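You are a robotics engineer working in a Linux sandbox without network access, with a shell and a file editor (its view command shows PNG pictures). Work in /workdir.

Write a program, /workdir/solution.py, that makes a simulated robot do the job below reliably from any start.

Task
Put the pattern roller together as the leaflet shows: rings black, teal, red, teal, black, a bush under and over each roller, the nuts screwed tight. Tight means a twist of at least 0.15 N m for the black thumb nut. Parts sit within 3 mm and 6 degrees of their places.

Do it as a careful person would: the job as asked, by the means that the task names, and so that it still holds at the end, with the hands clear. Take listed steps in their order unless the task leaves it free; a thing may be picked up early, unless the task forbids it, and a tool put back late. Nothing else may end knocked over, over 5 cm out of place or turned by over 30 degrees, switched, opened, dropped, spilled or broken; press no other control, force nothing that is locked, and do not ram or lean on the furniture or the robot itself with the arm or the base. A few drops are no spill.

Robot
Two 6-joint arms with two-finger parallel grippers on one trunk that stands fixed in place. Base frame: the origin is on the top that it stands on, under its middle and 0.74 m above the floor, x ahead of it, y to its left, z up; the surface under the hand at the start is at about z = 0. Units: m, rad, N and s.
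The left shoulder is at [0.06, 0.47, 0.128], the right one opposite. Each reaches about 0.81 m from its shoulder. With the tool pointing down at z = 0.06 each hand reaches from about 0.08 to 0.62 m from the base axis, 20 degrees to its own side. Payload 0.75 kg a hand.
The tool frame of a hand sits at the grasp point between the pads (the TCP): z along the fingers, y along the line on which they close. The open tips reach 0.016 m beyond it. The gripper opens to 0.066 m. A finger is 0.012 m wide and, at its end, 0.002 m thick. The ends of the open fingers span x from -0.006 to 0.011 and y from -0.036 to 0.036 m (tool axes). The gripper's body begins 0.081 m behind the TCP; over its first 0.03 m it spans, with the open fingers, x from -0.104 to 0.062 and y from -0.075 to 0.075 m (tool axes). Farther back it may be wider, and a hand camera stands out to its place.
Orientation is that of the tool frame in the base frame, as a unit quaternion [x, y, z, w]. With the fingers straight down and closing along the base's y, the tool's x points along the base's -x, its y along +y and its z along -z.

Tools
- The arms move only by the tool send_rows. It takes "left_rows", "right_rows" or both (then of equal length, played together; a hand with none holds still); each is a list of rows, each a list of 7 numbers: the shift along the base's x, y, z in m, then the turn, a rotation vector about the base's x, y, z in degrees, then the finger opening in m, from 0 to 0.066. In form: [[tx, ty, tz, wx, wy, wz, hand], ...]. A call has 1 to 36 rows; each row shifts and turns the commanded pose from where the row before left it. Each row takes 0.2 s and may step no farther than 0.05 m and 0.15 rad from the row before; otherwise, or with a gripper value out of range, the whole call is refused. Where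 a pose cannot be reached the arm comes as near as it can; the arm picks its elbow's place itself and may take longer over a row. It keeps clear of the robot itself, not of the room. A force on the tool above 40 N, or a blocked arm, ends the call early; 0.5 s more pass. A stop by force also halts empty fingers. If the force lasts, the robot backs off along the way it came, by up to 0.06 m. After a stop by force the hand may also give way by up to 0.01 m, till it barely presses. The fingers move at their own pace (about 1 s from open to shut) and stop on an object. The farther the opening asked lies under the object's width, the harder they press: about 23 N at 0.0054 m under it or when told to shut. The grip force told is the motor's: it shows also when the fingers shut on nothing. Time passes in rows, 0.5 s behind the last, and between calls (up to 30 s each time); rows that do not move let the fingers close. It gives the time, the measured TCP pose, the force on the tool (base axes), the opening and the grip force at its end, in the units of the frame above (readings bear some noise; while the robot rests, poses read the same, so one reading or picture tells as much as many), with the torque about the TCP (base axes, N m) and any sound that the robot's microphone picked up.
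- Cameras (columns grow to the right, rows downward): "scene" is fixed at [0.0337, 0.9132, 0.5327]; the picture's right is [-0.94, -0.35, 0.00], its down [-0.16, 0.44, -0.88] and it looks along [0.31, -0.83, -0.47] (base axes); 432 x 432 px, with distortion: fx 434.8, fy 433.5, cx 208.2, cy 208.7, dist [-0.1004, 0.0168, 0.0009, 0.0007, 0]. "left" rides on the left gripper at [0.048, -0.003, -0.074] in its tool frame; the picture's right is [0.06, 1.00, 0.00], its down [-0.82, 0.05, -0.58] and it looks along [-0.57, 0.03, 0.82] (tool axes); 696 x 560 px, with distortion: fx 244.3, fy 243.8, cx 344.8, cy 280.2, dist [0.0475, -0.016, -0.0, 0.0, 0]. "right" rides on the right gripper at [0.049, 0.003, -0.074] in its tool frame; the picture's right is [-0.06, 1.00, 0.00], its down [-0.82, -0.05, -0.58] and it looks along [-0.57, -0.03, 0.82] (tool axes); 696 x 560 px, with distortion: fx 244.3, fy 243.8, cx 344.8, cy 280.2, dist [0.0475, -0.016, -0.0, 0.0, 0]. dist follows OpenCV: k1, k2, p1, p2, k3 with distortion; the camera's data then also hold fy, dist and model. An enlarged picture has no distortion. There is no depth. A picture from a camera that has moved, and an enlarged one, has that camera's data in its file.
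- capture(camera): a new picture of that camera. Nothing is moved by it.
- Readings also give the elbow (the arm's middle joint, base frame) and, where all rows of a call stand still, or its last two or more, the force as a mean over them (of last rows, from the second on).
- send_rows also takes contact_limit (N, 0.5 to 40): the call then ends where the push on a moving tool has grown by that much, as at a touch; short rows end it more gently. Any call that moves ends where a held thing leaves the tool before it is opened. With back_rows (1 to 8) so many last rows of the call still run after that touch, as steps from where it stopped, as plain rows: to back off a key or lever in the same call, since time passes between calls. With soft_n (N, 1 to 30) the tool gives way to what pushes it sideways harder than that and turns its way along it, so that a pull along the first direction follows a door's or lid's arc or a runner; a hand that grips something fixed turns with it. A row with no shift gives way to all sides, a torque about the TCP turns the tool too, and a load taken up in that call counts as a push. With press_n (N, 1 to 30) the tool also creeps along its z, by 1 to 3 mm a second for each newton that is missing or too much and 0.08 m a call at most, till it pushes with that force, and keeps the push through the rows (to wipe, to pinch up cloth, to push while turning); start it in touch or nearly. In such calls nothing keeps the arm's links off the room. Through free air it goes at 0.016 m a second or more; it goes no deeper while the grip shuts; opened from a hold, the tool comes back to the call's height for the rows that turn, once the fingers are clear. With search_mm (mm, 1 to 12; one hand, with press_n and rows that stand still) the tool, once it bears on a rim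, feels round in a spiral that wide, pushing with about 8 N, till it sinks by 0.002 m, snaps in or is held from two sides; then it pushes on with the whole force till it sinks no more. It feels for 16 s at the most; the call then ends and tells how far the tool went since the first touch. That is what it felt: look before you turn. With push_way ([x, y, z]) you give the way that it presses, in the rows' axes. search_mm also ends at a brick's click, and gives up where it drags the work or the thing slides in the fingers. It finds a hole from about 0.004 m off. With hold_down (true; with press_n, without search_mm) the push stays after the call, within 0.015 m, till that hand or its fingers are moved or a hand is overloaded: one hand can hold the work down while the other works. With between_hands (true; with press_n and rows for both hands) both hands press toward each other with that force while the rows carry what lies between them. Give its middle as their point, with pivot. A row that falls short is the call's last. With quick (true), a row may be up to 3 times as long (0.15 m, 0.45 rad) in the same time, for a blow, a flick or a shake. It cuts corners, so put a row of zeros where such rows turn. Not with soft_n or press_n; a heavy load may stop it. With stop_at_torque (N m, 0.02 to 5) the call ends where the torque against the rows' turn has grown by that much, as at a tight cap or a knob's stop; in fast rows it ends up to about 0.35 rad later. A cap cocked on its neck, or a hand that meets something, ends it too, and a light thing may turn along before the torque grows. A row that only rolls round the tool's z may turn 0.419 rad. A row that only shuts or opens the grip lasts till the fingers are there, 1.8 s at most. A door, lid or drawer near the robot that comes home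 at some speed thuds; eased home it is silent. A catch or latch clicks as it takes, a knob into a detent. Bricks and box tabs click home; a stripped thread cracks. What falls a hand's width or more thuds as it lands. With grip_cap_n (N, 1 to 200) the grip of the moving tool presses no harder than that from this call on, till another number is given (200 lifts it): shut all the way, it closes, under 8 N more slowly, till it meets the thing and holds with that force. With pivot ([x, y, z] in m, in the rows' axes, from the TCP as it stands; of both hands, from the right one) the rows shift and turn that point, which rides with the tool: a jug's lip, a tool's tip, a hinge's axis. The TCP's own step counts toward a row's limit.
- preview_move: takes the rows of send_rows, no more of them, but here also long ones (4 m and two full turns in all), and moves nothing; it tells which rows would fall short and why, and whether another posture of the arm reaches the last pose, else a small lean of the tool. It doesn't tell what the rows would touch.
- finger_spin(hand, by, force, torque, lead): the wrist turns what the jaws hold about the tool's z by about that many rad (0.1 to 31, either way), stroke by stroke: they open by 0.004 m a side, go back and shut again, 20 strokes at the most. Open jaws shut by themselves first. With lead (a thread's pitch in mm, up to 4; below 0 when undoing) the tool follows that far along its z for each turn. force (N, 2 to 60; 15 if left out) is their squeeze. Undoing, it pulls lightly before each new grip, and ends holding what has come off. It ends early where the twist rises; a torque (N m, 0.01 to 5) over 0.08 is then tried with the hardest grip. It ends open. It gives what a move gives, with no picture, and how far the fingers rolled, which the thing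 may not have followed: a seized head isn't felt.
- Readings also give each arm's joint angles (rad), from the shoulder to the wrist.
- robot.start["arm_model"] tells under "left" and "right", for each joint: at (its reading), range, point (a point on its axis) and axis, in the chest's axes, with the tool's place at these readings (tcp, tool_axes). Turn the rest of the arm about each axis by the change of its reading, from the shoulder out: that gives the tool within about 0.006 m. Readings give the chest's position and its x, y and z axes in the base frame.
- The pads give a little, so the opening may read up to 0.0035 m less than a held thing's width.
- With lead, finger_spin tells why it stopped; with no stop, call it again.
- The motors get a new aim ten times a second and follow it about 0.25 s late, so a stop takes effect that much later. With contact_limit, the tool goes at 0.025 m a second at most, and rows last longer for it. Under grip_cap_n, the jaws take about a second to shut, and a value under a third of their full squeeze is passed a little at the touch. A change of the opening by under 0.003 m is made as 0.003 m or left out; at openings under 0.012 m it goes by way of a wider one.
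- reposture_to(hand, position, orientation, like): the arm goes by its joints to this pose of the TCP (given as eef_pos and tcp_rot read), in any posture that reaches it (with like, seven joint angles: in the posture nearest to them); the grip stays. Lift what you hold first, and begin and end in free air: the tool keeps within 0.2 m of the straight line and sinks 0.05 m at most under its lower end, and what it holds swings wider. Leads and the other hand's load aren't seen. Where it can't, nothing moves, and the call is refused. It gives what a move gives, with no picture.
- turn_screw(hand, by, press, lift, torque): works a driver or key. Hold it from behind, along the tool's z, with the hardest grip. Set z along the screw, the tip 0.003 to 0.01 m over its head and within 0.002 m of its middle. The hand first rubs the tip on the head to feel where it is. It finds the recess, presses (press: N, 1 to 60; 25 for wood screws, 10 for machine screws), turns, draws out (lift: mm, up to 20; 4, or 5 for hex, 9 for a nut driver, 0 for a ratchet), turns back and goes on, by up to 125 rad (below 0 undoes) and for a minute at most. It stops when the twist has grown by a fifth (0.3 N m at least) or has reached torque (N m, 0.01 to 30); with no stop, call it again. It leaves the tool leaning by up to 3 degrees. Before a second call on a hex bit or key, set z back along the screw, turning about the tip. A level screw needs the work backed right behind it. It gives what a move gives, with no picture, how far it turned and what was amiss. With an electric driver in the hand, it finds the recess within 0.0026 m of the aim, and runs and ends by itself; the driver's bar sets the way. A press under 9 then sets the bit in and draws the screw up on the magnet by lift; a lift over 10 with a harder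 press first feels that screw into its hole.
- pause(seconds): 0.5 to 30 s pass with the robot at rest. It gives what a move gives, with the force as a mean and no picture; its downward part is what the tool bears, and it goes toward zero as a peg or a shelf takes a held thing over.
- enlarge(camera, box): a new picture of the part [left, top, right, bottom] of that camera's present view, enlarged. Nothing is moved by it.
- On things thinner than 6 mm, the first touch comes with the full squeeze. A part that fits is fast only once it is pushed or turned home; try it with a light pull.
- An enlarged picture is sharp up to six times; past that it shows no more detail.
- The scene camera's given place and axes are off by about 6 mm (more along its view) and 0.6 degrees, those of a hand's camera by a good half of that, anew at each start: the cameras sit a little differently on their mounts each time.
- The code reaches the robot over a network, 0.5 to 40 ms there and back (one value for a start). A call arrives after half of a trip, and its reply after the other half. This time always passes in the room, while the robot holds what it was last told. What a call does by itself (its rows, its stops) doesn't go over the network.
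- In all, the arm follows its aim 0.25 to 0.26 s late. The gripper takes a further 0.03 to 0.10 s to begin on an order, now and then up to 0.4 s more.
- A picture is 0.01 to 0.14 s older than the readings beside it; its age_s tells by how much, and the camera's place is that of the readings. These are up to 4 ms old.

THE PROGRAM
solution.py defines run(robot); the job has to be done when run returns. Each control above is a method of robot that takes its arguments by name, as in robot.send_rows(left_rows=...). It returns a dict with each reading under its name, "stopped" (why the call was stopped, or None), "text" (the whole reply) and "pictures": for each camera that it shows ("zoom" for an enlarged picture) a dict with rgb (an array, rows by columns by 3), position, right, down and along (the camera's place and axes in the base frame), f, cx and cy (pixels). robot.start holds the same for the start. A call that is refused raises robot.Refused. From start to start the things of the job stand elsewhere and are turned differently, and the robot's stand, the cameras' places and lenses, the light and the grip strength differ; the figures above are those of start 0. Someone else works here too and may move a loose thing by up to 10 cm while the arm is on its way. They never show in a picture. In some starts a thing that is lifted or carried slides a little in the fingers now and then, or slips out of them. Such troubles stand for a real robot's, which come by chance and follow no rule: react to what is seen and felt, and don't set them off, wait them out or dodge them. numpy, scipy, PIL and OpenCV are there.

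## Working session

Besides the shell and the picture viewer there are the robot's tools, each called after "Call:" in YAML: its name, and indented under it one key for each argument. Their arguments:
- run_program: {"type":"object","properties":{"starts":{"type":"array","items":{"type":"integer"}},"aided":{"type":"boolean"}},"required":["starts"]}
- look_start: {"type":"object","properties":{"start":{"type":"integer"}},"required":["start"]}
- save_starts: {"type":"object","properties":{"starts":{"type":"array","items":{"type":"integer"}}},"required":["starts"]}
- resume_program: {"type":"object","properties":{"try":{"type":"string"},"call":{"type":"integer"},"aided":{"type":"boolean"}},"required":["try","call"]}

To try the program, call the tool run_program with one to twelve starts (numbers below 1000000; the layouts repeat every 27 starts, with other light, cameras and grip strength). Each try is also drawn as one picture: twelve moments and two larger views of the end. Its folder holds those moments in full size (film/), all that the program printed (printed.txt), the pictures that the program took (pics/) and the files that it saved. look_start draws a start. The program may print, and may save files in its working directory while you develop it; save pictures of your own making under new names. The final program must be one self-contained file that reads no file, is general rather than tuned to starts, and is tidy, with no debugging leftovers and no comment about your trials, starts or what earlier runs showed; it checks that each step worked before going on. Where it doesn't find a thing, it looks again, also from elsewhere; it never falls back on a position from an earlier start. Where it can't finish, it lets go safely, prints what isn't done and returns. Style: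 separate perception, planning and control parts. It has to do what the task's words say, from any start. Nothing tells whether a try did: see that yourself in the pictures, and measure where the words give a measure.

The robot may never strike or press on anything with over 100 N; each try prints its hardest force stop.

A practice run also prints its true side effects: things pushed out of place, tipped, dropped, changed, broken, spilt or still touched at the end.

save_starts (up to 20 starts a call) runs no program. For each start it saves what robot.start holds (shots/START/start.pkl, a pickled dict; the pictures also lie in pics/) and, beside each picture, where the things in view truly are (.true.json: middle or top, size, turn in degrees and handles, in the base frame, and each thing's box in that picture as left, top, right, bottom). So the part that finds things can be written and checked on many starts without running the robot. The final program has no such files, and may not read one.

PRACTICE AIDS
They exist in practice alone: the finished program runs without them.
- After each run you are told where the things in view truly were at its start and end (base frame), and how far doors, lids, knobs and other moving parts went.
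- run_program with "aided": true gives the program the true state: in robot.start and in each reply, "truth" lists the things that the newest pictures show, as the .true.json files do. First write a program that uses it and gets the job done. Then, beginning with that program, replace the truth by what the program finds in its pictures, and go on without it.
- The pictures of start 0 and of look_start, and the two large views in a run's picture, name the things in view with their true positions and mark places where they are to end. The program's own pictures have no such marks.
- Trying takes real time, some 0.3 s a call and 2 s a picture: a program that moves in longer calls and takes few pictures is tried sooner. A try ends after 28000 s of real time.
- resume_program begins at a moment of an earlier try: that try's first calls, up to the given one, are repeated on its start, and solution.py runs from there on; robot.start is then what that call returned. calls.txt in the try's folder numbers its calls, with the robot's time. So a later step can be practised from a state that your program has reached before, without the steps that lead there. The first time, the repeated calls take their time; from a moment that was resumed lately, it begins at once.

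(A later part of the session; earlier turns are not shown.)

```bash
cd /workdir && wc -l src/* && cat src/00_head.py src/10_arm.py
```

```text
   182 src/00_head.py
   155 src/10_arm.py
   256 src/20_fit.py
   241 src/25_shapes.py
    88 src/30_sight.py
   278 src/35_parts.py
   219 src/40_plan.py
   175 src/45_grasp.py
   206 src/50_control.py
   605 src/60_job.py
  2405 total
"""Assembles the pattern roller: bushes, rings, foam roller, handle, side plate and thumb nuts."""
import os

os.environ.setdefault("OPENBLAS_NUM_THREADS", "1")

import contextlib
import copy
import functools
import itertools
import math
from collections import namedtuple

import cv2
import numpy as np
from scipy.spatial.transform import Rotation

cv2.setNumThreads(1)

MM = 0.001
DEG = math.pi / 180
EX, EY, EZ = np.eye(3)


class Trouble(Exception):
    """A step did not work out."""


# ======================================================================================
# Geometry
# ======================================================================================

def unit(v):
    v = np.asarray(v, float)
    return v / np.maximum(np.linalg.norm(v, axis=-1, keepdims=True), 1e-12)


def norm(v):
    return float(np.linalg.norm(v))


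def cross(a, b):
    return np.array([a[1] * b[2] - a[2] * b[1], a[2] * b[0] - a[0] * b[2], a[0] * b[1] - a[1] * b[0]])


def skew(v):
    return np.array([[0, -v[2], v[1]], [v[2], 0, -v[0]], [-v[1], v[0], 0]])


def turn(v):
    """Rotation matrix of a rotation vector."""
    return cv2.Rodrigues(np.asarray(v, float))[0]


def turn_vector(R):
    """Rotation vector of a rotation matrix."""
    v = np.array([R[2, 1] - R[1, 2], R[0, 2] - R[2, 0], R[1, 0] - R[0, 1]]) / 2
    sine, cosine = norm(v), (np.trace(R) - 1) / 2
    if cosine < -0.99:
        return Rotation.from_matrix(R).as_rotvec()
    return v if sine < 1e-9 else v * math.atan2(sine, cosine) / sine


def angle(a, b):
    return math.atan2(norm(cross(a, b)), float(np.dot(a, b)))


def swing(a, b):
    """Shortest rotation that takes direction a to direction b."""
    axis = cross(a, b)
    if norm(axis) < 1e-9:
        axis = cross(a, EX if abs(unit(a)[0]) < 0.9 else EY)
    return turn(unit(axis) * angle(a, b))


def pose(p=(0, 0, 0), R=None):
    T = np.eye(4)
    T[:3, 3] = p
    if R is not None:
        T[:3, :3] = R
    return T


def inverse(T):
    return pose(-T[:3, :3].T @ T[:3, 3], T[:3, :3].T)


def apply(T, X):
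    return np.asarray(X, float) @ T[:3, :3].T + T[:3, 3]


def shifted(T, d):
    return pose(T[:3, 3] + d, T[:3, :3])


def nudged(T, x, pivot=None):
    """T shifted by x[:3] and turned by x[3:] about the pivot, both in the outer frame's axes."""
    pivot = T[:3, 3] if pivot is None else pivot
    R = turn(x[3:])
    return pose(R @ (T[:3, 3] - pivot) + pivot + x[:3], R @ T[:3, :3])


def gap(A, B):
    """Shift and turn that take pose A to pose B."""
    return np.r_[B[:3, 3] - A[:3, 3], turn_vector(B[:3, :3] @ A[:3, :3].T)]


def spread(shift, rotation):
    """Information matrix of a pose known to within these deviations."""
    return np.diag(1 / np.r_[np.broadcast_to(shift, 3), np.broadcast_to(rotation, 3)] ** 2)


class Cylinder:
    """Solid cylinder along z."""

    def __init__(self, radius, z0, z1, x=0.0, y=0.0):
        self.radius, self.half = radius, (z1 - z0) / 2
        self.centre, self.reach = np.array([x, y, (z0 + z1) / 2]), math.hypot(radius, self.half)

    def distance(self, X):
        d = X - self.centre
        a, b = np.hypot(d[..., 0], d[..., 1]) - self.radius, np.abs(d[..., 2]) - self.half
        return np.hypot(np.maximum(a, 0), np.maximum(b, 0)) + np.minimum(np.maximum(a, b), 0)

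    def blocks(self, eye, X, grow):
        """Which of the sight lines from the eye to the points X pass through it."""
        o, d = eye - self.centre, X - eye
        a = d[:, 0] ** 2 + d[:, 1] ** 2 + 1e-15
        b = (d[:, 0] * o[0] + d[:, 1] * o[1]) / a
        disc = b * b - (o[0] ** 2 + o[1] ** 2 - (self.radius + grow) ** 2) / a
        root = np.sqrt(np.maximum(disc, 0))
        dz = np.where(np.abs(d[:, 2]) < 1e-12, 1e-12, d[:, 2])
        t0, t1 = (-self.half - grow - o[2]) / dz, (self.half + grow - o[2]) / dz
        enter, leave = np.maximum(-b - root, np.minimum(t0, t1)), np.minimum(-b + root, np.maximum(t0, t1))
        return (disc > 0) & (np.maximum(enter, 0) < np.minimum(leave, 1))

    def surface(self, step):
        a = np.linspace(0, 2 * math.pi, max(6, int(2 * math.pi * self.radius / step)), endpoint=False)
        rim = np.c_[np.cos(a), np.sin(a), 0 * a] * self.radius
        levels = np.linspace(-self.half, self.half, 2 + int(2 * self.half / step))
        return np.vstack([rim + z * EZ for z in levels] + [EZ * self.half, -EZ * self.half]) + self.centre


class Box:
    def __init__(self, low, high):
        self.centre, self.half = np.add(high, low) / 2, np.subtract(high, low) / 2
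        self.reach = norm(self.half)

    def distance(self, X):
        d = np.abs(X - self.centre) - self.half
        return np.linalg.norm(np.maximum(d, 0), axis=-1) + np.minimum(d.max(-1), 0)

    def blocks(self, eye, X, grow):
        o, d = eye - self.centre, X - eye
        d = np.where(np.abs(d) < 1e-12, 1e-12, d)
        t0, t1 = (-self.half - grow - o) / d, (self.half + grow - o) / d
        return np.maximum(np.minimum(t0, t1).max(1), 0) < np.minimum(np.maximum(t0, t1).min(1), 1)

    def surface(self, step):
        axes = [np.linspace(-h, h, 2 + int(2 * h / step)) for h in self.half]
        X = np.stack(np.meshgrid(*axes), -1).reshape(-1, 3)
        return X[(np.abs(X) > self.half - 1e-9).any(1)] + self.centre


class Placed:
    """A solid with a pose of its own."""

    def __init__(self, solid, T):
        self.solid, self.T, self.back = solid, T, inverse(T)
        self.centre, self.reach = apply(T, solid.centre), solid.reach

    def distance(self, X):
        return self.solid.distance(apply(self.back, X))

    def blocks(self, eye, X, grow):
        return self.solid.blocks(apply(self.back, eye), apply(self.back, X), grow)

    def surface(self, step):
        return apply(self.T, self.solid.surface(step))


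def rod_between(a, b, radius):
    return Placed(Cylinder(radius, -radius, norm(b - a) + radius), pose(a, swing(EZ, b - a)))


# ======================================================================================
# Arm model
# ======================================================================================

MOVING_JOINTS = [0, 1, 3, 4, 5, 6]


def about_z(a):
    c, s = math.cos(a), math.sin(a)
    return np.array([[c, -s, 0], [s, c, 0], [0, 0, 1]])


def about_y(a):
    c, s = math.cos(a), math.sin(a)
    return np.array([[c, 0, s], [0, 1, 0], [-s, 0, c]])


def wrap(a):
    return (a + math.pi) % (2 * math.pi) - math.pi


class Chain:
    """Ideal kinematics of one arm. Joint angles count right-handed about z, y, y, z, y, z."""

    def __init__(self, model, chest):
        points = np.array(model["point"])[MOVING_JOINTS] + chest
        hand = math.copysign(1, model["axis"][0][2])
        self.signs = np.array([hand, 1, 1, hand, 1, hand])
        self.limits = np.sort(np.array(model["range"])[MOVING_JOINTS] * self.signs[:, None], axis=1)
        at = np.array(model["at"])[MOVING_JOINTS] * self.signs
        self.shoulder = points[1]
        upper = about_z(at[0]).T @ (points[2] - points[1])
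        self.upper, self.lean = norm(upper), math.atan2(upper[0], upper[2]) - at[1]
        self.fore = norm(points[4] - points[2])
        self.tool = norm(np.array(model["tcp"]) + chest - points[4])

    def links(self, q):
        """The elbow, the wrist and the tool's pose."""
        base = about_z(q[0])
        elbow = self.shoulder + base @ about_y(q[1] + self.lean)[:, 2] * self.upper
        fore = base @ about_y(q[1] + q[2])
        wrist = elbow + fore[:, 2] * self.fore
        R = fore @ about_z(q[3]) @ about_y(q[4]) @ about_z(q[5])
        return elbow, wrist, pose(wrist + R[:, 2] * self.tool, R)

    def forward(self, q):
        return self.links(q)[2]

    def solve(self, T, near=None):
        """Joint angles for a tool pose, elbow up and wrist unflipped; None if it is out of reach."""
        w = T[:3, 3] - T[:3, 2] * self.tool - self.shoulder
        d = norm(w)
        if not abs(self.upper - self.fore) + 0.05 < d < self.upper + self.fore:
            return None
        waist, aim = math.atan2(w[1], w[0]), math.atan2(math.hypot(w[0], w[1]), w[2])
        upper = aim - math.acos((self.upper ** 2 + d * d - self.fore ** 2) / (2 * self.upper * d))
        fore = aim + math.acos((self.fore ** 2 + d * d - self.upper ** 2) / (2 * self.fore * d))
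        W = (about_z(waist) @ about_y(fore)).T @ T[:3, :3]
        q = np.array([waist, upper - self.lean, fore - upper + self.lean, math.atan2(W[1, 2], W[0, 2]),
                      math.acos(max(-1.0, min(1.0, W[2, 2]))), math.atan2(W[2, 1], -W[2, 0])])
        return q if near is None else near + wrap(q - near)

    def margin(self, q):
        """How far the joints are from their nearest end."""
        return float(min((q - self.limits[:, 0]).min(), (self.limits[:, 1] - q).min()))

    def axes(self, q):
        """A point on each joint's axis, and the axes."""
        elbow, wrist, T = self.links(q)
        base = about_z(q[0])
        fore = base @ about_y(q[1] + q[2])
        points = np.array([self.shoulder, self.shoulder, elbow, wrist, wrist, wrist])
        return points, np.array([EZ, base[:, 1], base[:, 1], fore[:, 2], fore @ about_z(q[3])[:, 1], T[:3, 2]])


class Kinematics:
    """Where the tool truly is for given joint readings. It learns from measured camera poses."""

    DOUBT = np.r_[0.01, 0.03, 0.04, 0.05, 0.05, 0.09, 30 * MM, 30 * MM, 6 * MM, 0.012, 0.012, 0.1,
                  [1.5 * MM] * 3, [0.007] * 3]
    UNMODELLED = np.linalg.inv(spread(0.9 * MM, 0.003))
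    LEAST_BEND, LEAST_PITCH, LEAST_MARGIN = 0.16, 0.3, 0.04

    def __init__(self, chain, mount):
        self.chain, self.mount = chain, mount
        self.restart(pose())

    def restart(self, stand):
        """Forgets what was learnt. stand is the robot's base in the world."""
        self.stand, self.samples = stand, []
        self.covariance = np.diag(self.DOUBT ** 2)
        self.set_errors(np.zeros(18))

    def set_errors(self, errors):
        self.errors, self.offset = errors, errors[:6]
        self.base = nudged(self.stand, errors[6:12], apply(self.stand, self.chain.shoulder))
        self.tip = nudged(pose(), errors[12:])
        self.from_base, self.from_tip = inverse(self.base), inverse(self.tip)

    def tool(self, q):
        return self.base @ self.chain.forward(q + self.offset) @ self.tip

    def camera(self, q):
        return self.tool(q) @ self.mount

    def links(self, q):
        """The shoulder, the elbow, the wrist and the tool's pose."""
        elbow, wrist, T = self.chain.links(q + self.offset)
        return (*apply(self.base, [self.chain.shoulder, elbow, wrist]), self.base @ T @ self.tip)

    def solve(self, T, slack=0.0):
        """Joint readings that put the tool at T; None where the arm can't work there."""
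        q = self.chain.solve(self.from_base @ T @ self.from_tip)
        if q is None:
            return None
        q = wrap(q - self.offset)
        return q if self.ease(q) > -slack else None

    def ease(self, q):
        """How far a posture is from the joints' ends, a stretched elbow and a straight wrist."""
        bend = q[2] + min(self.offset[2], 0) - self.chain.lean
        return min(self.chain.margin(q) - self.LEAST_MARGIN, bend - self.LEAST_BEND, q[4] - self.LEAST_PITCH)

    def slopes(self, q):
        """How the camera's pose changes with each error."""
        points, axes = self.chain.axes(q + self.offset)
        points, axes, T = apply(self.base, points), axes @ self.base[:3, :3].T, self.tool(q)
        eye, R = apply(T, self.mount[:3, 3]), T[:3, :3]
        J = np.zeros((6, 18))
        J[:3, :6], J[3:, :6] = np.cross(axes, eye - points).T, axes.T
        J[:, 6:12] = np.eye(6)
        J[:3, 9:12] = -skew(eye - points[0])
        J[:3, 12:15], J[:3, 15:], J[3:, 15:] = R, -skew(eye - T[:3, 3]) @ R, R
        return J

    def doubt(self, q):
        """Covariance of the camera's pose."""
        J = self.slopes(q)
        return J @ self.covariance @ J.T + self.UNMODELLED

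    def learn(self, q, camera, information):
        weight = np.linalg.inv(np.linalg.inv(information + spread(0.05, 0.3)) + self.UNMODELLED)
        self.samples.append((q, camera, weight))
        for _ in range(3 if len(self.samples) < 8 else 1):
            H = np.diag(self.DOUBT ** -2.0)
            pull = -H @ self.errors
            for at, seen, W in self.samples:
                J, miss = self.slopes(at), gap(self.camera(at), seen)
                if len(self.samples) > 5:
                    W = W / (1 + miss @ W @ miss / 25)
                H, pull = H + J.T @ W @ J, pull + J.T @ W @ miss
            self.covariance = np.linalg.inv(H)
            self.set_errors(self.errors + self.covariance @ pull)
```

```bash
cd /workdir && cat src/50_control.py
```

```text
# ======================================================================================
# Control: one arm with its gripper and camera
# ======================================================================================

class Link:
    """The robot, with its newest readings."""

    def __init__(self, robot):
        self.robot, self.readings = robot, dict(robot.start)

    def call(self, name, **arguments):
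        try:
            reply = getattr(self.robot, name)(**arguments)
        except self.robot.Refused as refusal:
            raise Trouble(f"{name} was refused: {refusal}")
        self.readings.update({key: value for key, value in reply.items() if key != "pictures"})
        return reply


class Hand:
    """The joints are soft, so their aims have to lead them by what friction and weight take."""

    FRICTION = np.array([0.005, 0.010, 0.009, 0.003, 0.003, 0.0065])
    SAG_PER_LEVER = np.array([0, 0.035, 0.010, 0.05, 0.02, 0])
    RUN_UP = np.array([0.010, 0.012, 0.016, 0.02, 0.025, 0.03])

    def __init__(self, link, side):
        self.link, self.side = link, side
        start = link.robot.start
        self.chain = Chain(start["arm_model"][side], np.array(start["chest position"]))
        self.told_mount = inverse(self.told) @ View(start["pictures"][side]).told
        self.model = Kinematics(self.chain, self.told_mount)
        self.first_view = self.view_of(start["pictures"][side])
        self.lens = copy.copy(self.first_view)
        self.opening, self.load, self.held_width, self.idle_twists = WIDE_OPEN, None, 0.0, []
        self.forget_aim()

    def reading(self, name):
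        return self.link.readings[f"{self.side}_{name}"]

    @property
    def told(self):
        return pose(self.reading("eef_pos"), Rotation.from_quat(self.reading("tcp_rot")).as_matrix())

    @property
    def width(self):
        return self.reading("width")

    @property
    def has_load(self):
        return self.load is not None and self.width > 0.6 * self.held_width

    def joints_at(self, told):
        read = np.array(self.reading("joint angles"))[MOVING_JOINTS] * self.chain.signs
        q = self.chain.solve(told, read)
        return q if q is not None and np.abs(q - read).max() < 0.15 else read

    @property
    def q(self):
        return self.joints_at(self.told)

    @property
    def tool(self):
        return self.model.tool(self.q)

    def aim_for(self, q):
        points, axes = self.chain.axes(q)
        levers = (axes * np.cross(apply(self.chain.forward(q), (0, 0, -0.11)) - points, EZ)).sum(1)
        return nudged(self.chain.forward(q + self.FRICTION * self.heading + self.SAG_PER_LEVER * levers), self.bias)

    def forget_aim(self):
        """After a stop the robot aims at about where it stands."""
        self.wish, self.heading, self.bias = self.q, np.zeros(6), np.zeros(6)
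        self.aim, self.aim_known = self.aim_for(self.wish), False

    def fix_aim(self):
        """In free air, tells the robot its aim outright. Where it refuses, the next chance is taken."""
        if not self.aim_known:
            with contextlib.suppress(Trouble):
                self.link.call("reposture_to", hand=self.side, position=self.aim[:3, 3].tolist(), like=list(self.reading("joint angles")),
                               orientation=Rotation.from_matrix(self.aim[:3, :3]).as_quat().tolist())
                self.aim_known = True

    def trim(self, gain):
        """At rest in free air, takes up what the arm still lags behind."""
        self.wish = self.q
        self.bias = self.bias + gain * gap(self.aim_for(self.wish), self.aim)

    def send(self, postures, opening=None, **options):
        """Plays a row for each posture (None: stand still), more for a long step. Tells whether all were played."""
        self.opening = self.opening if opening is None else float(np.clip(opening, 0, WIDE_OPEN))
        steps = []
        for q in postures:
            step = np.zeros(6)
            if q is not None:
                self.heading, self.wish = np.clip(self.heading + (q - self.wish) / 0.001, -1, 1), q
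                step = gap(self.aim, self.aim_for(q))
                self.aim = nudged(self.aim, step)
            count = 1 + int(max(norm(step[:3]) / 0.049, norm(step[3:]) / 0.148))
            steps += [step / count] * count
        return self.play(steps, **options)

    def play(self, steps, **options):
        for first in range(0, len(steps), 36):
            rows = [[*map(float, step[:3]), *map(float, step[3:] / DEG), self.opening] for step in steps[first:first + 36]]
            reply = self.link.call("send_rows", **{f"{self.side}_rows": rows}, **options)
            if reply["stopped"] or any("out of reach" in key for key in reply):
                self.forget_aim()
                return False
        return True

    def roll(self, to, pace=0.41):
        """Turns the last joint to an angle. Returns the torque that holds against that turn at the end."""
        by = to - self.wish[5]
        count, step = 1 + int(abs(by) / pace), np.r_[0, 0, 0, by * self.aim[:3, 2]]
        self.aim, self.wish = nudged(self.aim, step), np.r_[self.wish[:5], to]
        if not self.play([step / count] * count):
            raise Trouble(f"the {self.side} wrist was held up: {self.link.readings['stopped'] or 'out of reach'}")
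        return -math.copysign(1, by) * float(self.told[:3, 2] @ self.reading("torque"))

    def move(self, postures, opening=None, **options):
        if not self.send(postures, opening, **options):
            raise Trouble(f"the {self.side} arm was held up: {self.link.readings['stopped'] or 'out of reach'}")

    def grip(self, opening, **options):
        self.send([None], opening, **options)
        return self.width

    def posture(self, T):
        q = self.model.solve(T, slack=0.035)
        if q is None:
            raise Trouble(f"the {self.side} hand can't reach there")
        return q

    def straight(self, start, end, step):
        """Postures along a straight way between two tool poses."""
        way = gap(start, end)
        count = 1 + int(max(norm(way[:3]), 0.3 * norm(way[3:])) / step)
        return [self.posture(nudged(start, way * (i + 1) / count)) for i in range(count)]

    def swing_to(self, stops, opening=None):
        """Goes by way of these postures, pausing at each."""
        postures = []
        for a, b in zip([self.q, *stops], stops):
            postures += [*way_through([a, b], 0.04), None]
        self.move(postures, opening)
        self.fix_aim()
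        self.trim(0.5)

    def slide(self, T, step=8 * MM, **options):
        """Goes straight on to T."""
        self.move(self.straight(self.model.tool(self.wish), T, step) + [None], **options)

    def rub(self, T, reach, bearings):
        """Strokes to and fro through T, level, along each of these bearings."""
        strokes = [shifted(T, share * reach * about_z(bearing)[:, 0]) for bearing in bearings for share in (1, 1, 0.3, -0.3, -1, -1, 0)]
        self.move([self.posture(there) for there in strokes] + [None])

    def settle(self, T, tolerance, way=-EZ, point=(0, 0, 0), tries=7):
        """Comes to rest at T along the way given, so that friction holds every joint back alike each time.
        Returns how far off the tool's point has stayed, across that way."""
        q = self.posture(T)
        change = self.posture(shifted(T, 4 * MM * way)) - q
        signs = np.where(np.abs(change) > 3e-4, np.sign(change), np.sign(q - self.q + 1e-9))
        for attempt in range(tries):
            self.move([q - signs * self.RUN_UP * share for share in (1, 1, 0.5, 0)] + [None])
            miss = apply(self.tool, point) - apply(T, point)
            across = norm(miss - (miss @ way) * way)
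            if across < tolerance * (1 + 0.15 * attempt) and abs(miss @ way) < 2 * MM + tolerance:
                break
            self.trim(1.0 if attempt == 0 else 0.6)
        self.wish = q
        return across

    def look(self, points=None, finest=0.15 * MM):
        """A picture: the whole one, or one enlarged to show these points with pixels no finer than that."""
        zoom = 1.0
        if points is not None:
            self.lens.T = self.model.camera(self.q)
            uv, pixel = np.clip(self.lens.project(points), 0, self.lens.size), self.lens.pixel_size(points.mean(0))
            zoom = min(pixel / finest, *(self.lens.size / (np.ptp(uv, axis=0) + 24 * MM / pixel)))
        if zoom < 1.2:
            picture = self.link.call("capture", camera=self.side)["pictures"][self.side]
        else:
            half = self.lens.size / zoom / 2
            middle = np.clip((uv.min(0) + uv.max(0)) / 2, half, self.lens.size - half)
            box = [int(v) for v in (*(middle - half), *(middle + half))]
            picture = self.link.call("enlarge", camera=self.side, box=box)["pictures"]["zoom"]
        return self.view_of(picture)

    def present_lens(self):
        """The lens with what the fingers hide at their present opening."""
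        lens = copy.copy(self.lens)
        lens.T, lens.free = self.model.mount, np.ones_like(lens.free)
        Fingers(self.width).mask(lens, pose())
        return lens

    def view_of(self, picture):
        view = View(picture)
        view.hand, view.opening = self, self.width
        view.q = self.joints_at(view.told @ inverse(self.told_mount))
        view.T = self.model.camera(view.q)
        Fingers(view.opening).mask(view, self.model.tool(view.q))
        return view
```

```bash
cd /workdir && cat src/60_job.py
```

```text
# ======================================================================================
# Control: the two arms at the bench
# ======================================================================================

class Workplace:
    """Moves the arms about among the things and keeps the map of them up to date."""

    FIRST_LOOKS = [(0.33, 0.16, 0), (0.28, 0.08, 40), (0.36, 0.1, -40), (0.25, 0.25, -30)]
    TOUR = [((-0.05, 0.14, 0.24), -40, 0), ((0.02, 0.16, 0.22), 40, -10), ((-0.03, 0.06, 0.22), -90, 15), ((0.08, 0.2, 0.2), 90, -10)]
    SPOTS = np.array([(x, y, 0.03) for x in np.arange(-0.22, 0.25, 0.04) for y in np.arange(-0.5, 0.48, 0.04)
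                      if LEAFLET.distance(np.array([x, y, 0.03])) > 0.01 and JIG.distance(np.array([x, y, 0.03])) > 0.01])

    def __init__(self, robot):
        self.link, self.scene = Link(robot), Scene()
        self.hands = [Hand(self.link, side) for side in ("left", "right")]
        self.parked = set()

    def other(self, hand):
        return self.hands[hand is self.hands[0]]

    def holder(self):
        return next((hand for hand in self.hands if hand.load), None)

    def note_lost(self, shape, place):
        """Marks where to begin the search for a part."""
        self.scene.loose.append(Part(shape, resting(shape, place, np.eye(3)), 0.0))

    def park_posture(self, hand):
        return hand.chain.solve(pose((0.25, math.copysign(0.44, hand.chain.shoulder[1]), 0.28), DOWN))

    def other_arm(self, hand):
        """The other arm where it waits while this one works."""
        return arm_solids(self.other(hand).model, self.park_posture(self.other(hand)))

    def space(self, hand, opening=0.0):
        load = load_clusters(hand.load.shape, hand.load.T) if hand.load else ()
        return Space(hand.model, self.scene.solids() + self.other_arm(hand), max(opening, hand.width), load)

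    def travel(self, hand, goal, opening=None):
        self.park(self.other(hand))
        self.parked.discard(hand)
        if opening is not None and abs(opening - hand.opening) > 2 * MM and self.space(hand, opening).room([hand.q])[0] > 5 * MM:
            hand.grip(opening)
        hand.swing_to(self.space(hand).route(hand.q, goal))
        if opening is not None and abs(opening - hand.opening) > 2 * MM:
            hand.grip(opening)

    def park(self, hand):
        if hand not in self.parked:
            hand.swing_to(self.space(hand).route(hand.q, self.park_posture(hand)))
            self.parked.add(hand)

    def look(self, hand, points=None, **options):
        view = hand.look(points, **options)
        view.screens = self.other_arm(hand) + trunk_solids(hand.model)
        if hand.load:
            view.screens += [Placed(solid, hand.model.tool(view.q)) for solid in hand.load.solids]
        return view

    def look_round(self, hand, others=()):
        """Takes a whole picture, and corrects the arm's model and the map by it."""
        view, held = self.look(hand), [hand.load] if hand.load else []
        if register(view, self.scene.screens(view, bench=False)):
            self.scene.review(view)
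            for shape in KIT:
                if self.scene.trusted(shape) or self.scene.lacking(shape, held) > 0:
                    self.scene.discover(shape, [view], others, held)
            self.scene.tidy(held)
        return view

    def get_bearings(self):
        """Finds the bench with each hand's camera, learns how the arms truly move, and maps the parts."""
        for hand in self.hands:
            hand.swing_to([self.park_posture(hand)], WIDE_OPEN)
            self.parked.add(hand)
        views = []
        for hand in self.hands:
            own = self.find_bench_with(hand)
            side = math.copysign(1, hand.chain.shoulder[1])
            for (x, y, z), yaw, pitch in self.TOUR:
                hand.swing_to([hand.posture(pose((x, side * (y + 0.04) - 0.04, z), tool_axes(side * yaw * DEG, pitch * DEG)))])
                own.append(hand.look())
                register(own[-1])
            for view in self.sweep(hand, Hand.look, own):
                register(view)
            hand.model.mount = find_mount(own, hand.told_mount)
            hand.model.restart(hand.model.stand)
            views += [view for view in own if register(view)]
            hand.swing_to([self.park_posture(hand)])
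        for view in views:
            view.screens = self.other_arm(view.hand) + trunk_solids(view.hand.model)
        for shape in KIT:
            self.scene.discover(shape, views)

    def find_bench_with(self, hand):
        side, views = math.copysign(1, hand.chain.shoulder[1]), [hand.first_view]
        for x, y, yaw in self.FIRST_LOOKS:
            hand.swing_to([hand.posture(pose((x, side * y, 0.24), tool_axes(side * yaw * DEG)))])
            views.append(hand.look())
            hand.model.mount = find_mount(views, hand.told_mount)
            views[-1].T = hand.model.camera(views[-1].q)
            bench = find_bench(views[-1])
            if bench:
                hand.model.restart(inverse(pose(bench.T[:3, 3] * (1, 1, 0), about_z(math.atan2(bench.T[1, 0], bench.T[0, 0])))))
                register(views[-1])
                return views[-1:]
        raise Trouble("the bench with the cage wasn't found")

    def sweep(self, hand, look, views):
        """Looks over a hand's side of the bench till all of it has been seen twice. Yields each new view."""
        side = math.copysign(1, hand.chain.shoulder[1])
        spots = self.SPOTS[side * (self.SPOTS[:, 1] + 0.04) > -0.05]
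        seen = sum((well_seen(view, spots) for view in views), np.zeros(len(spots)))
        for _ in range(8):
            wanted = np.array([1, 0.3, 0])[np.minimum(seen, 2).astype(int)]
            space = Space(hand.model, self.scene.solids(), WIDE_OPEN)
            q, clear = survey_posture(space, hand.q, spots, wanted, self.scene.screens(), hand.lens)
            if q is None or wanted @ clear < 2.5:
                return
            hand.swing_to(space.route(hand.q, q), WIDE_OPEN)
            seen += clear
            views.append(look(hand))
            yield views[-1]

    def search(self, shape, hands):
        """Looks over the bench again until a part of this shape turns up."""
        for hand in hands:
            self.travel(hand, self.park_posture(hand), WIDE_OPEN)
            views = []
            for _ in self.sweep(hand, lambda hand: self.look_round(hand, views), views):
                if self.scene.trusted(shape):
                    return
        raise Trouble(f"no {shape.name} was found")

    def examine(self, hand, part):
        """Looks at a part from near by, and from another side if its attitude is in doubt."""
        shape, views, guesses = part.shape, [], [part.T]
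        distance = 0.05 + 0.35 * np.ptp(shape.corners, axis=0).max()
        for _ in range(3):
            screens, eyes = self.scene.screens(without=part), [view.eye for view in views]
            self.travel(hand, viewpoint(self.space(hand, WIDE_OPEN), hand.q, part.points, screens, distance, eyes), WIDE_OPEN)
            self.look_round(hand)
            if part.merit == 0:
                break
            views.append(self.look(hand, part.points, finest=shape.finest))
            fits = likeliest_poses(views, shape, guesses, self.scene.screens(views[-1], part))
            note("examine", shape.name, [(round(fit.score, 2), round(tilt_of(shape, fit.T) / DEG)) for fit in fits[:5]], fits and fits[0].T[:3, 3] / MM)
            if not fits or worth(fits[0]) < 0.3:
                break
            if worth(fits[0]) > (1.0 if shape is NUT else 0.65, 0.56, 0.48)[len(views) - 1]:
                part.T, part.merit = above_ground(shape, fits[0].T, views[-1].eye), worth(fits[0])
                return
            guesses = [fit.T for fit in fits[:3]]
        part.merit = 0.0
        raise Trouble(f"the {shape.name} isn't where it was")

    def measure_load(self, hand, view=None):
        """Finds how the part lies in the fingers."""
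        part = hand.load
        if not hand.has_load:
            raise Trouble(f"the {part.shape.name} has slipped out of the fingers")
        view = view or self.look(hand, apply(hand.tool, part.points), finest=part.shape.finest)
        fit = fit_held(view, part.shape, part.T)
        note("held", round(fit.score, 2), fit.count, gap(part.T, fit.T)[:3] / MM, gap(part.T, fit.T)[3:] / DEG)
        if worth(fit) < 0.3:
            raise Trouble(f"the {part.shape.name} can't be made out in the fingers")
        part.T = fit.T

    def take(self, hand, part, pick):
        """Goes to a part, looks once more, grips it and lifts it."""
        to_tool = inverse(pick.hold.held)
        part.T = part.T @ pick.symmetry
        T = part.T @ to_tool
        part.tried.append(T)
        self.travel(hand, hand.posture(shifted(T, -pick.back * T[:3, 2])), pick.opening)
        view = self.look(hand, part.points, finest=part.shape.finest)
        fit = fit_part([view], part.shape, part.T, 2.5 * MM, self.scene.screens(view, part), 1 * MM, tip=0.02)
        note("before", round(fit.score, 2), fit.count, gap(part.T, fit.T)[:3] / MM, gap(part.T, fit.T)[3:] / DEG)
        if worth(fit) < 0.4:
            raise Trouble(f"the {part.shape.name} isn't where it was")
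        part.T = above_ground(part.shape, fit.T, view.eye)
        T = part.T @ to_tool
        hand.settle(shifted(T, -pick.back * T[:3, 2]), 1 * MM, T[:3, 2], PAD)
        hand.slide(T)
        note("at part", (T[:3, :3].T @ gap(T, hand.tool)[:3]) / MM)
        hand.held_width = hand.grip(0)
        note("grip", hand.width / MM, hand.reading("finger_force"))
        if abs(hand.width - pick.hold.width) > 6 * MM:
            hand.grip(pick.opening)
            hand.slide(shifted(T, -pick.back * T[:3, 2]))
            raise Trouble(f"the fingers missed the {part.shape.name}")
        self.scene.loose.remove(part)
        way_up = part.T[:3, 2] * np.sign(part.T[2, 2]) if lift_of(part) > 0.03 else EZ
        lifted = shifted(T, lift_of(part) * way_up)
        hand.load, part.T, part.failures, part.tried = part, inverse(hand.tool) @ part.T, 0, []
        part.T[1, 3] = pick.hold.held[1, 3]
        hand.slide(lifted)
        self.measure_load(hand)

    def plan_put(self, hand, seat):
        hold = Hold(hand.load.T, hand.width, 0.0)
        return plan_put(hand.model, self.scene.solids() + self.other_arm(hand), hold, seat, hand.q, slack=0.02)

    def let_go(self, hand, T, rise, parts):
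        """Opens the fingers, notes the part among these and goes straight up to so far above T."""
        part, hand.load = hand.load, None
        part.T = hand.tool @ part.T
        parts.append(part)
        hand.grip(hand.held_width + LET_GO + 2 * MM)
        hand.slide(shifted(T, rise * EZ))
        note("left", gap(shifted(T, rise * EZ), hand.tool)[:3] / MM)
        return part

    def put_down(self, hand, seats):
        """Puts the held part on the first of these seats on the board that the arm can manage and that is seen to be free."""
        part = hand.load
        for seat in seats:
            put = self.plan_put(hand, seat)
            if put is None:
                continue
            over, spot = shifted(put.pose @ inverse(part.T), seat.hover * EZ), apply(put.pose, part.shape.corners)
            self.travel(hand, inspection_posture(self.space(hand), over, spot, part.solids, hand.present_lens()))
            self.look_round(hand)
            self.measure_load(hand)
            T = put.pose @ inverse(part.T)
            if self.space(hand, hand.width + LET_GO).room([hand.posture(shifted(T, put.release * EZ))], floors=False)[0] > 0:
                self.travel(hand, hand.posture(shifted(T, seat.hover * EZ)))
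                hand.settle(shifted(T, seat.hover * EZ), 3 * MM)
                hand.slide(shifted(T, put.release * EZ))
                self.let_go(hand, T, seat.hover, self.scene.loose)
                part.T = resting(part.shape, put.pose[:3, 3], put.pose[:3, :3] if tilt_of(part.shape, put.pose) > 0.6 else np.eye(3))
                return
        raise Trouble(f"there is nowhere to put the {part.shape.name} down")

    def set_aside(self, hand):
        """Puts the held part down on the board, upright if it can."""
        part = hand.load
        spots = free_spots(self.scene, part, [hand.model])
        ways = [LYING] if part.shape is HANDLE else [UPRIGHT, LYING]
        self.put_down(hand, [board_seat(part.shape, spot, tilts) for tilts in ways for spot in spots[:4]])


# ======================================================================================
# The job
# ======================================================================================

def stacked(stud, bottom, *shapes):
    levels = bottom + np.cumsum([0] + [shape.height for shape in shapes])
    return [(shape, stud, level) for shape, level in zip(shapes, levels)]


ROLLER_BOTTOM, ROLLER_TOP = CAGE_FLOOR + BUSH.height, CAGE_FLOOR + BUSH.height + FOAM.height
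STEPS = [(BUSH, END_ROD, CAGE_FLOOR), (BUSH, MIDDLE_ROD, CAGE_FLOOR),
         *stacked(END_ROD, ROLLER_BOTTOM, BLACK_RING, TEAL_RING, RED_RING, TEAL_RING, BLACK_RING),
         (FOAM, MIDDLE_ROD, ROLLER_BOTTOM), (BUSH, END_ROD, ROLLER_TOP), (BUSH, MIDDLE_ROD, ROLLER_TOP),
         (HANDLE, POST, CAGE_FLOOR), (PLATE, MIDDLE_ROD, SHOULDER),
         *[(NUT, stud, SHOULDER + PLATE.height) for stud in (MIDDLE_ROD, END_ROD, POST)]]
WRIST_END, FINGERTIPS, TIGHT = 2.8, 16 * MM * EZ, 0.15
NUT_OPENING, ABOVE_NUT = NUT.width + 13 * MM, 15 * MM * EZ
STUD_NAMES = {END_ROD: "end rod", MIDDLE_ROD: "middle rod", POST: "square post"}


class Job(Workplace):
    def __init__(self, robot):
        super().__init__(robot)
        self.steps_done, self.attempt, self.worker, self.nuts = 0, 0, None, []

    def plan(self, hand, part, seat):
        choice = [SPINNING_HOLD] if part.shape is NUT and seat.stud is not None else None
        return plan_transfer(hand.model, self.scene, self.other_arm(hand), part, seat, hand.q, choice)

    def best_plan(self, part, seat):
        plans = [(self.plan(hand, part, seat), hand) for hand in self.hands]
        return min((plan for plan in plans if plan[0]), key=lambda plan: plan[0].cost + 0.15 * (plan[1] in self.parked), default=None)

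    def nearest_hands(self, place):
        return sorted(self.hands, key=lambda hand: norm(hand.model.links(hand.q)[0] - place))

    def fetch(self, shape, seat):
        """Takes a part so that it can go on its seat, setting it down elsewhere first if need be. Returns the hand."""
        for _ in range(4):
            if not self.scene.trusted(shape):
                self.search(shape, self.nearest_hands(next((part.place for part in self.scene.loose if part.shape is shape), EY)))
            options = [(part, self.best_plan(part, seat)) for part in self.scene.trusted(shape)]
            part, plan = min(options, key=lambda option: option[0].failures + 0.6 * (option[1] is None)
                             + 2 * max(0.0, 0.65 - option[0].merit) + norm(option[0].place))
< truncated lines 289-319 >
...f.scene.loose if JIG.distance(part.place) < 0.08 and part.shape not in (PLATE, HANDLE)]:
            if not any(plan_pick(hand.model, self.scene.solids() + rollers, part, hold, hand.q, 3 * MM)
                       for hold in holds(part.shape) for hand in self.hands):
                with contextlib.suppress(Trouble):
                    self.examine(self.nearest_hands(part.place)[0], part)
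                    self.restage(part, dict(seats)[part.shape])

    def can_finish_from(self, part, spot, seat):
        was, part.T = part.T, resting(part.shape, spot, np.eye(3))
        plan = self.best_plan(part, seat)
        part.T = was
        return plan is not None

    def line_up(self, hand, seat):
        """Brings the held part over its stud by sight. Returns the tool's pose at the seat, and the put."""
        part, put = hand.load, self.plan_put(hand, seat)
        if put is None:
            raise Trouble(f"the {part.shape.name} is held so that it can't go on")
        over = shifted(put.pose @ inverse(part.T), seat.hover * EZ)
        stud = np.array([(0, seat.stud, z) for z in (SHOULDER + 4 * MM, TIP)])
        self.travel(hand, inspection_posture(self.space(hand), over, stud, part.solids, hand.present_lens()))
        self.look_round(hand)
        tip = np.array([(0, seat.stud, z) for z in (SHOULDER - 0.01, TIP)])
        view = self.look(hand, np.vstack([tip, apply(hand.tool, part.points)]), finest=0.8 * part.shape.finest)
        self.measure_load(hand, view)
        view.screens = [Placed(solid, hand.model.tool(view.q)) for solid in part.solids]
        cage = fit_cage(view, self.scene.screens(view, bench=False))
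        note("cage", round(cage.score, 2), cage.count, (apply(cage.T, tip[1]) - tip[1]) / MM, turn_vector(cage.T[:3, :3]) / DEG)
        T = (cage.T if worth(cage) > 0.3 else pose()) @ put.pose @ inverse(part.T)
        if hand.tool[2, 3] < T[2, 3] + seat.hover - 5 * MM:
            self.travel(hand, hand.posture(shifted(T, (seat.hover + 6 * MM) * EZ)))
        off = hand.settle(shifted(T, seat.hover * EZ), 0.5 * MM, point=apply(part.T, -part.shape.height / 2 * EZ))
        note("settled", off / MM, gap(shifted(T, seat.hover * EZ), hand.tool)[3:] / DEG)
        return T, put

    def feel_down(self, hand, T, rise):
        """Lowers the tool to so far above T; where the part catches, rubs it in. Returns T, moved to where it went in."""
        for attempt in range(7):
            if attempt:
                hand.rub(shifted(T, (rise + short - 4.5 * MM) * EZ), (2.2 + 0.3 * attempt) * MM, np.array([0, 90]) * DEG + 0.6 * attempt)
            hand.slide(shifted(T, rise * EZ), 4 * MM)
            off = hand.tool[:3, 3] - T[:3, 3]
            short = off[2] - rise
            note("down", (off - rise * EZ) / MM, hand.reading("wrist_force"))
            if short < 4.5 * MM:
                return shifted(T, off * (0.7, 0.7, 0)) if attempt else T
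        raise Trouble(f"the {hand.load.shape.name} didn't go on")

    def slide_home(self, hand, T, release):
        """Lowers a threaded part in stages to so far above T. Where it binds, lines up anew by how it lies in the fingers."""
        for _ in range(10):
            rise = max(release, hand.tool[2, 3] - T[2, 3] - 25 * MM)
            hand.slide(shifted(T, rise * EZ), 10 * MM)
            short = hand.tool[2, 3] - T[2, 3] - rise
            note("seat", gap(shifted(T, rise * EZ), hand.tool)[:3] / MM, hand.reading("wrist_force"), rise / MM)
            if short > 9 * MM:
                hand.slide(shifted(T, (rise + short + 3 * MM) * EZ))
                goal = T @ hand.load.T
                self.measure_load(hand)
                T = goal @ inverse(hand.load.T)
            elif rise == release:
                if short > 3 * MM:
                    hand.slide(shifted(T, (rise - short) * EZ))
                break
        return T

    def thread_on(self, hand, seat):
        T, put = self.line_up(hand, seat)
        past_tip = seat.hover - 16 * MM
        try:
            for rise in [past_tip] * int(past_tip > seat.entered + 4 * MM) + [seat.entered]:
                T = self.feel_down(hand, T, rise)
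        except Trouble:
            if hand.has_load:
                hand.slide(shifted(T, (seat.hover + 6 * MM) * EZ))
                raise
        hand.load.felt_on = hand.has_load
        if hand.has_load and put.release < seat.entered:
            with contextlib.suppress(Trouble):
                T = self.slide_home(hand, T, put.release)
        self.let_go(hand, T, seat.hover, self.scene.mounted).T = put.pose

    def check_seated(self, hand, part):
        """Makes sure that a part sits where it belongs, if need be from other sides and with the other hand's camera."""
        eyes, astray = [], False
        for looker in (hand, hand, hand, self.other(hand)):
            with contextlib.suppress(Trouble):
                if eyes:
                    screens = self.scene.screens(without=part)
                    self.travel(looker, viewpoint(self.space(looker, WIDE_OPEN), looker.q, part.points, screens, 0.08, eyes), WIDE_OPEN)
                    self.look_round(looker)
                view = self.look(looker, part.points, finest=part.shape.finest)
                eyes.append(view.eye)
                fit = fit_part([view], part.shape, part.T, 2.5 * MM, self.scene.screens(view, part), tip=0.03)
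                note("seated", round(fit.score, 2), fit.count, gap(part.T, fit.T)[:3] / MM, gap(part.T, fit.T)[3:] / DEG)
                if worth(fit) > 0.45 and norm(fit.T[:3, 3] - part.place - 1.5 * MM * EZ) < 4 * MM:
                    return
                astray = astray or worth(fit) > 0.55
        if not part.felt_on:
            self.give_up_on(part)
        if astray or not part.felt_on:
            raise Trouble(f"the {part.shape.name} isn't on its seat")
        print(f"The {part.shape.name} was felt to go on, but can't be made out there.")

    def give_up_on(self, part):
        self.scene.mounted.remove(part)
        self.note_lost(part.shape, part.place)

    def nut_offset(self, hand, stud):
        """How far the held nut is beside its stud, by a picture of it and the side plate."""
        plate = next(part for part in self.scene.mounted if part.shape is PLATE)
        hole = np.array([0, stud, SHOULDER + PLATE.height])
        view = self.look(hand, hole + revolved([(0.03, 0)], 8), finest=0.8 * NUT.finest)
        self.measure_load(hand, view)
        fit = fit_shape([view], PLATE, plate.T, spread(3 * MM, 0.01), [13, 7, 4, 3], self.scene.screens(view, plate, bench=False) + STUDS)
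        off = apply(hand.model.tool(view.q) @ hand.load.T, -NUT.height / 2 * EZ) - apply(fit.T @ inverse(plate.T), hole)
        note("offset", round(fit.score, 2), fit.count, off / MM, gap(plate.T, fit.T)[:3] / MM)
        return norm(off[:2])

    def start_nut(self, hand, seat):
        """Presses the held nut on its stud, gives it the first turn, and lets go if it has caught. Returns the middle of its seat."""
        T, put = self.line_up(hand, seat)
        part, foot = hand.load, apply(T @ hand.load.T, -NUT.height / 2 * EZ)
        hand.slide(shifted(T, 2 * MM * EZ), 3 * MM)
        note("on stud", (apply(hand.tool @ part.T, -NUT.height / 2 * EZ) - foot) / MM, hand.q[5])
        try:
            hand.roll(WRIST_END, 0.25)
            note("started", (apply(hand.tool, FINGERTIPS) - foot) / MM)
            if self.nut_offset(hand, seat.stud) > (2.4 + 0.15 * self.attempt) * MM:
                raise Trouble("the thumb nut has missed its stud")
        except Trouble:
            with contextlib.suppress(Trouble):
                hand.roll(-WRIST_END - 0.1, 0.25)
            hand.slide(shifted(hand.model.tool(hand.wish), 20 * MM * EZ), 4 * MM)
            raise
        hand.load, part.T = None, put.pose
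        self.scene.mounted.append(part)
        self.leave_nut(hand)
        return foot

    def leave_nut(self, hand):
        hand.grip(NUT_OPENING)
        hand.slide(shifted(hand.model.tool(hand.wish), ABOVE_NUT))

    def return_to_nut(self, hand, part):
        """Brings the open fingers over a nut that is on its stud. Returns the middle of its seat."""
        foot = part.place - NUT.height / 2 * EZ
        poses = [pose(foot + FINGERTIPS + ABOVE_NUT + 10 * MM * EZ, R @ DOWN) for R in BEARINGS]
        postures = [q for q in map(hand.model.solve, poses) if q is not None]
        if not postures:
            raise Trouble(f"the {hand.side} hand can't reach the nut")
        self.travel(hand, min(postures, key=lambda q: abs(q[5] + WRIST_END)), NUT_OPENING)
        self.look_round(hand)
        view = self.look(hand, part.points, finest=NUT.finest)
        fit = fit_part([view], NUT, shifted(part.T, 4 * MM * EZ), 3 * MM, self.scene.screens(view, part), tip=0.05)
        note("nut again", round(fit.score, 2), fit.count, gap(part.T, fit.T)[:3] / MM)
        if worth(fit) > 0.35:
            return foot + (fit.T[:3, 3] - part.place) * (0.5, 0.5, 0)
        if part.felt_on:
            return foot
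        self.give_up_on(part)
        raise Trouble("the thumb nut isn't on its stud")

    def grip_nut(self, hand, tips):
        """From above a nut, grips it with the fingertips at this point."""
        R = hand.model.tool(hand.wish)[:3, :3]
        T = pose(tips + FINGERTIPS, swing(R[:, 2], -EZ) @ R)
        off = hand.settle(shifted(T, ABOVE_NUT), 1.2 * MM)
        hand.slide(T)
        short = hand.tool[2, 3] - T[2, 3]
        if abs(short) > 1.5 * MM:
            hand.slide(shifted(T, -0.8 * np.clip(short, -5 * MM, 5 * MM) * EZ))
        note("at nut", off / MM, short / MM, (apply(hand.tool, FINGERTIPS) - tips) / MM)
        return abs(hand.grip(0) - NUT.width) < 6 * MM

    def turn_nut(self, hand, twists, free_step):
        """One stroke, in steps that are short where the nut resists. Adds the twists felt, and tells whether they show it tight."""
        while hand.wish[5] < WRIST_END:
            step = free_step if free_step > WRIST_END or max(twists[-2:]) < 0.5 * TIGHT else 0.1
            try:
                twists.append(hand.roll(min(WRIST_END, hand.wish[5] + step)) - np.median(hand.idle_twists))
            except Trouble:
                if max(twists[-10:]) > 1.65 * TIGHT:
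                    return True
                raise
            if np.mean(sorted(twists[-10:])[-3:]) > 1.65 * TIGHT or np.median(twists[-20:]) > 1.3 * TIGHT:
                return True
        return False

    def tighten(self, hand, part, foot, quick_strokes):
        """Turns a nut stroke by stroke till it is tight. The twist doesn't count where the fingertips may rub on the plate."""
        twists = [0.0] * 20
        for stroke in range(12):
            hand.idle_twists.append(hand.roll(-WRIST_END))
            quick_strokes *= twists[-1] < 0.8 * TIGHT
            first = len(twists)
            try:
                if not self.grip_nut(hand, foot + (7 + max(0, quick_strokes - stroke)) * MM * EZ):
                    raise Trouble("the fingers missed the thumb nut")
                if self.turn_nut(hand, twists, 2 * WRIST_END if stroke < quick_strokes else 0.15 if part.felt_on else 0.4):
                    if apply(hand.tool, FINGERTIPS)[2] > foot[2] + 4 * MM:
                        part.felt_on = True
                        return
                    twists += [0.0] * 20
            finally:
                note("turned", stroke, np.median(hand.idle_twists), (np.array(twists[first:]) * 100).astype(int), hand.wish[5], hand.width / MM, (apply(hand.tool, FINGERTIPS) - foot) / MM)
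                self.leave_nut(hand)
        raise Trouble("the thumb nut doesn't get tight")

    def persist(self, task, action):
        """Repeats an action till it works out."""
        for self.attempt in range(12):
            try:
                return action()
            except Trouble as trouble:
                print(f"{task}: {trouble}")
                self.recover()
        raise Trouble(f"one step kept failing ({task})")

    def mount(self, seat, shape, count):
        """Puts a part on its seat as the one after so many others, going on from where an earlier attempt ended."""
        if len(self.scene.mounted) == count:
            self.worker = self.holder() or self.fetch(shape, seat)
            if shape is NUT:
                foot = self.start_nut(self.worker, seat)
                self.tighten(self.worker, self.scene.mounted[-1], foot, quick_strokes=3)
            else:
                self.thread_on(self.worker, seat)
        elif shape is NUT:
            self.tighten_again(self.worker, self.scene.mounted[-1])
        self.check_seated(self.worker, self.scene.mounted[-1])

    def tighten_again(self, hand, part):
        self.tighten(hand, part, self.return_to_nut(hand, part), quick_strokes=0)

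    def do_step(self, shape, stud, bottom):
        seat, count = stud_seat(shape, stud, bottom), len(self.scene.mounted)
        self.persist(f"{shape.name}, {STUD_NAMES[stud]}", lambda: self.mount(seat, shape, count))
        if shape is NUT:
            self.nuts.append((self.worker, self.scene.mounted[-1]))

    def go_over_nuts(self):
        """Tightening a nut may ease those before it, so these are tried once more."""
        for hand, part in self.nuts[:-1]:
            note("== again", part.place / MM)
            self.persist("going over the nuts", lambda: self.tighten_again(hand, part))

    def recover(self):
        """Notes a part that has left the fingers, and sets one down that has failed twice as it is held."""
        hand = self.holder()
        if hand and not hand.has_load:
            self.note_lost(hand.load.shape, hand.tool[:3, 3])
            hand.load = None
        elif hand:
            hand.load.failures += 1
            if hand.load.failures > 1:
                with contextlib.suppress(Trouble):
                    self.set_aside(hand)

    def do(self, steps):
        for step in steps:
            note("==", step[0].name, STUD_NAMES[step[1]])
            self.do_step(*step)
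            self.steps_done += 1

    def withdraw(self):
        """Sets down what is still held, and takes both hands clear."""
        for hand in sorted(self.hands, key=lambda hand: hand in self.parked):
            for action in (self.set_aside,) * bool(hand.load and hand.has_load) + (self.park,):
                try:
                    action(hand)
                except Trouble as trouble:
                    print(f"Withdrawing the {hand.side} hand: {trouble}")


def run(robot):
    job = Job(robot)
    try:
        job.get_bearings()
        job.clear_round_cage()
        job.do(STEPS)
        job.go_over_nuts()
        print("The pattern roller is assembled.")
    except Trouble as trouble:
        missing = ", ".join(f"{shape.name} ({STUD_NAMES[stud]})" for shape, stud, _ in STEPS[job.steps_done:])
        print(f"Stopped because {trouble}. Not done: {missing or 'the last check of the nuts'}.")
    job.withdraw()
```

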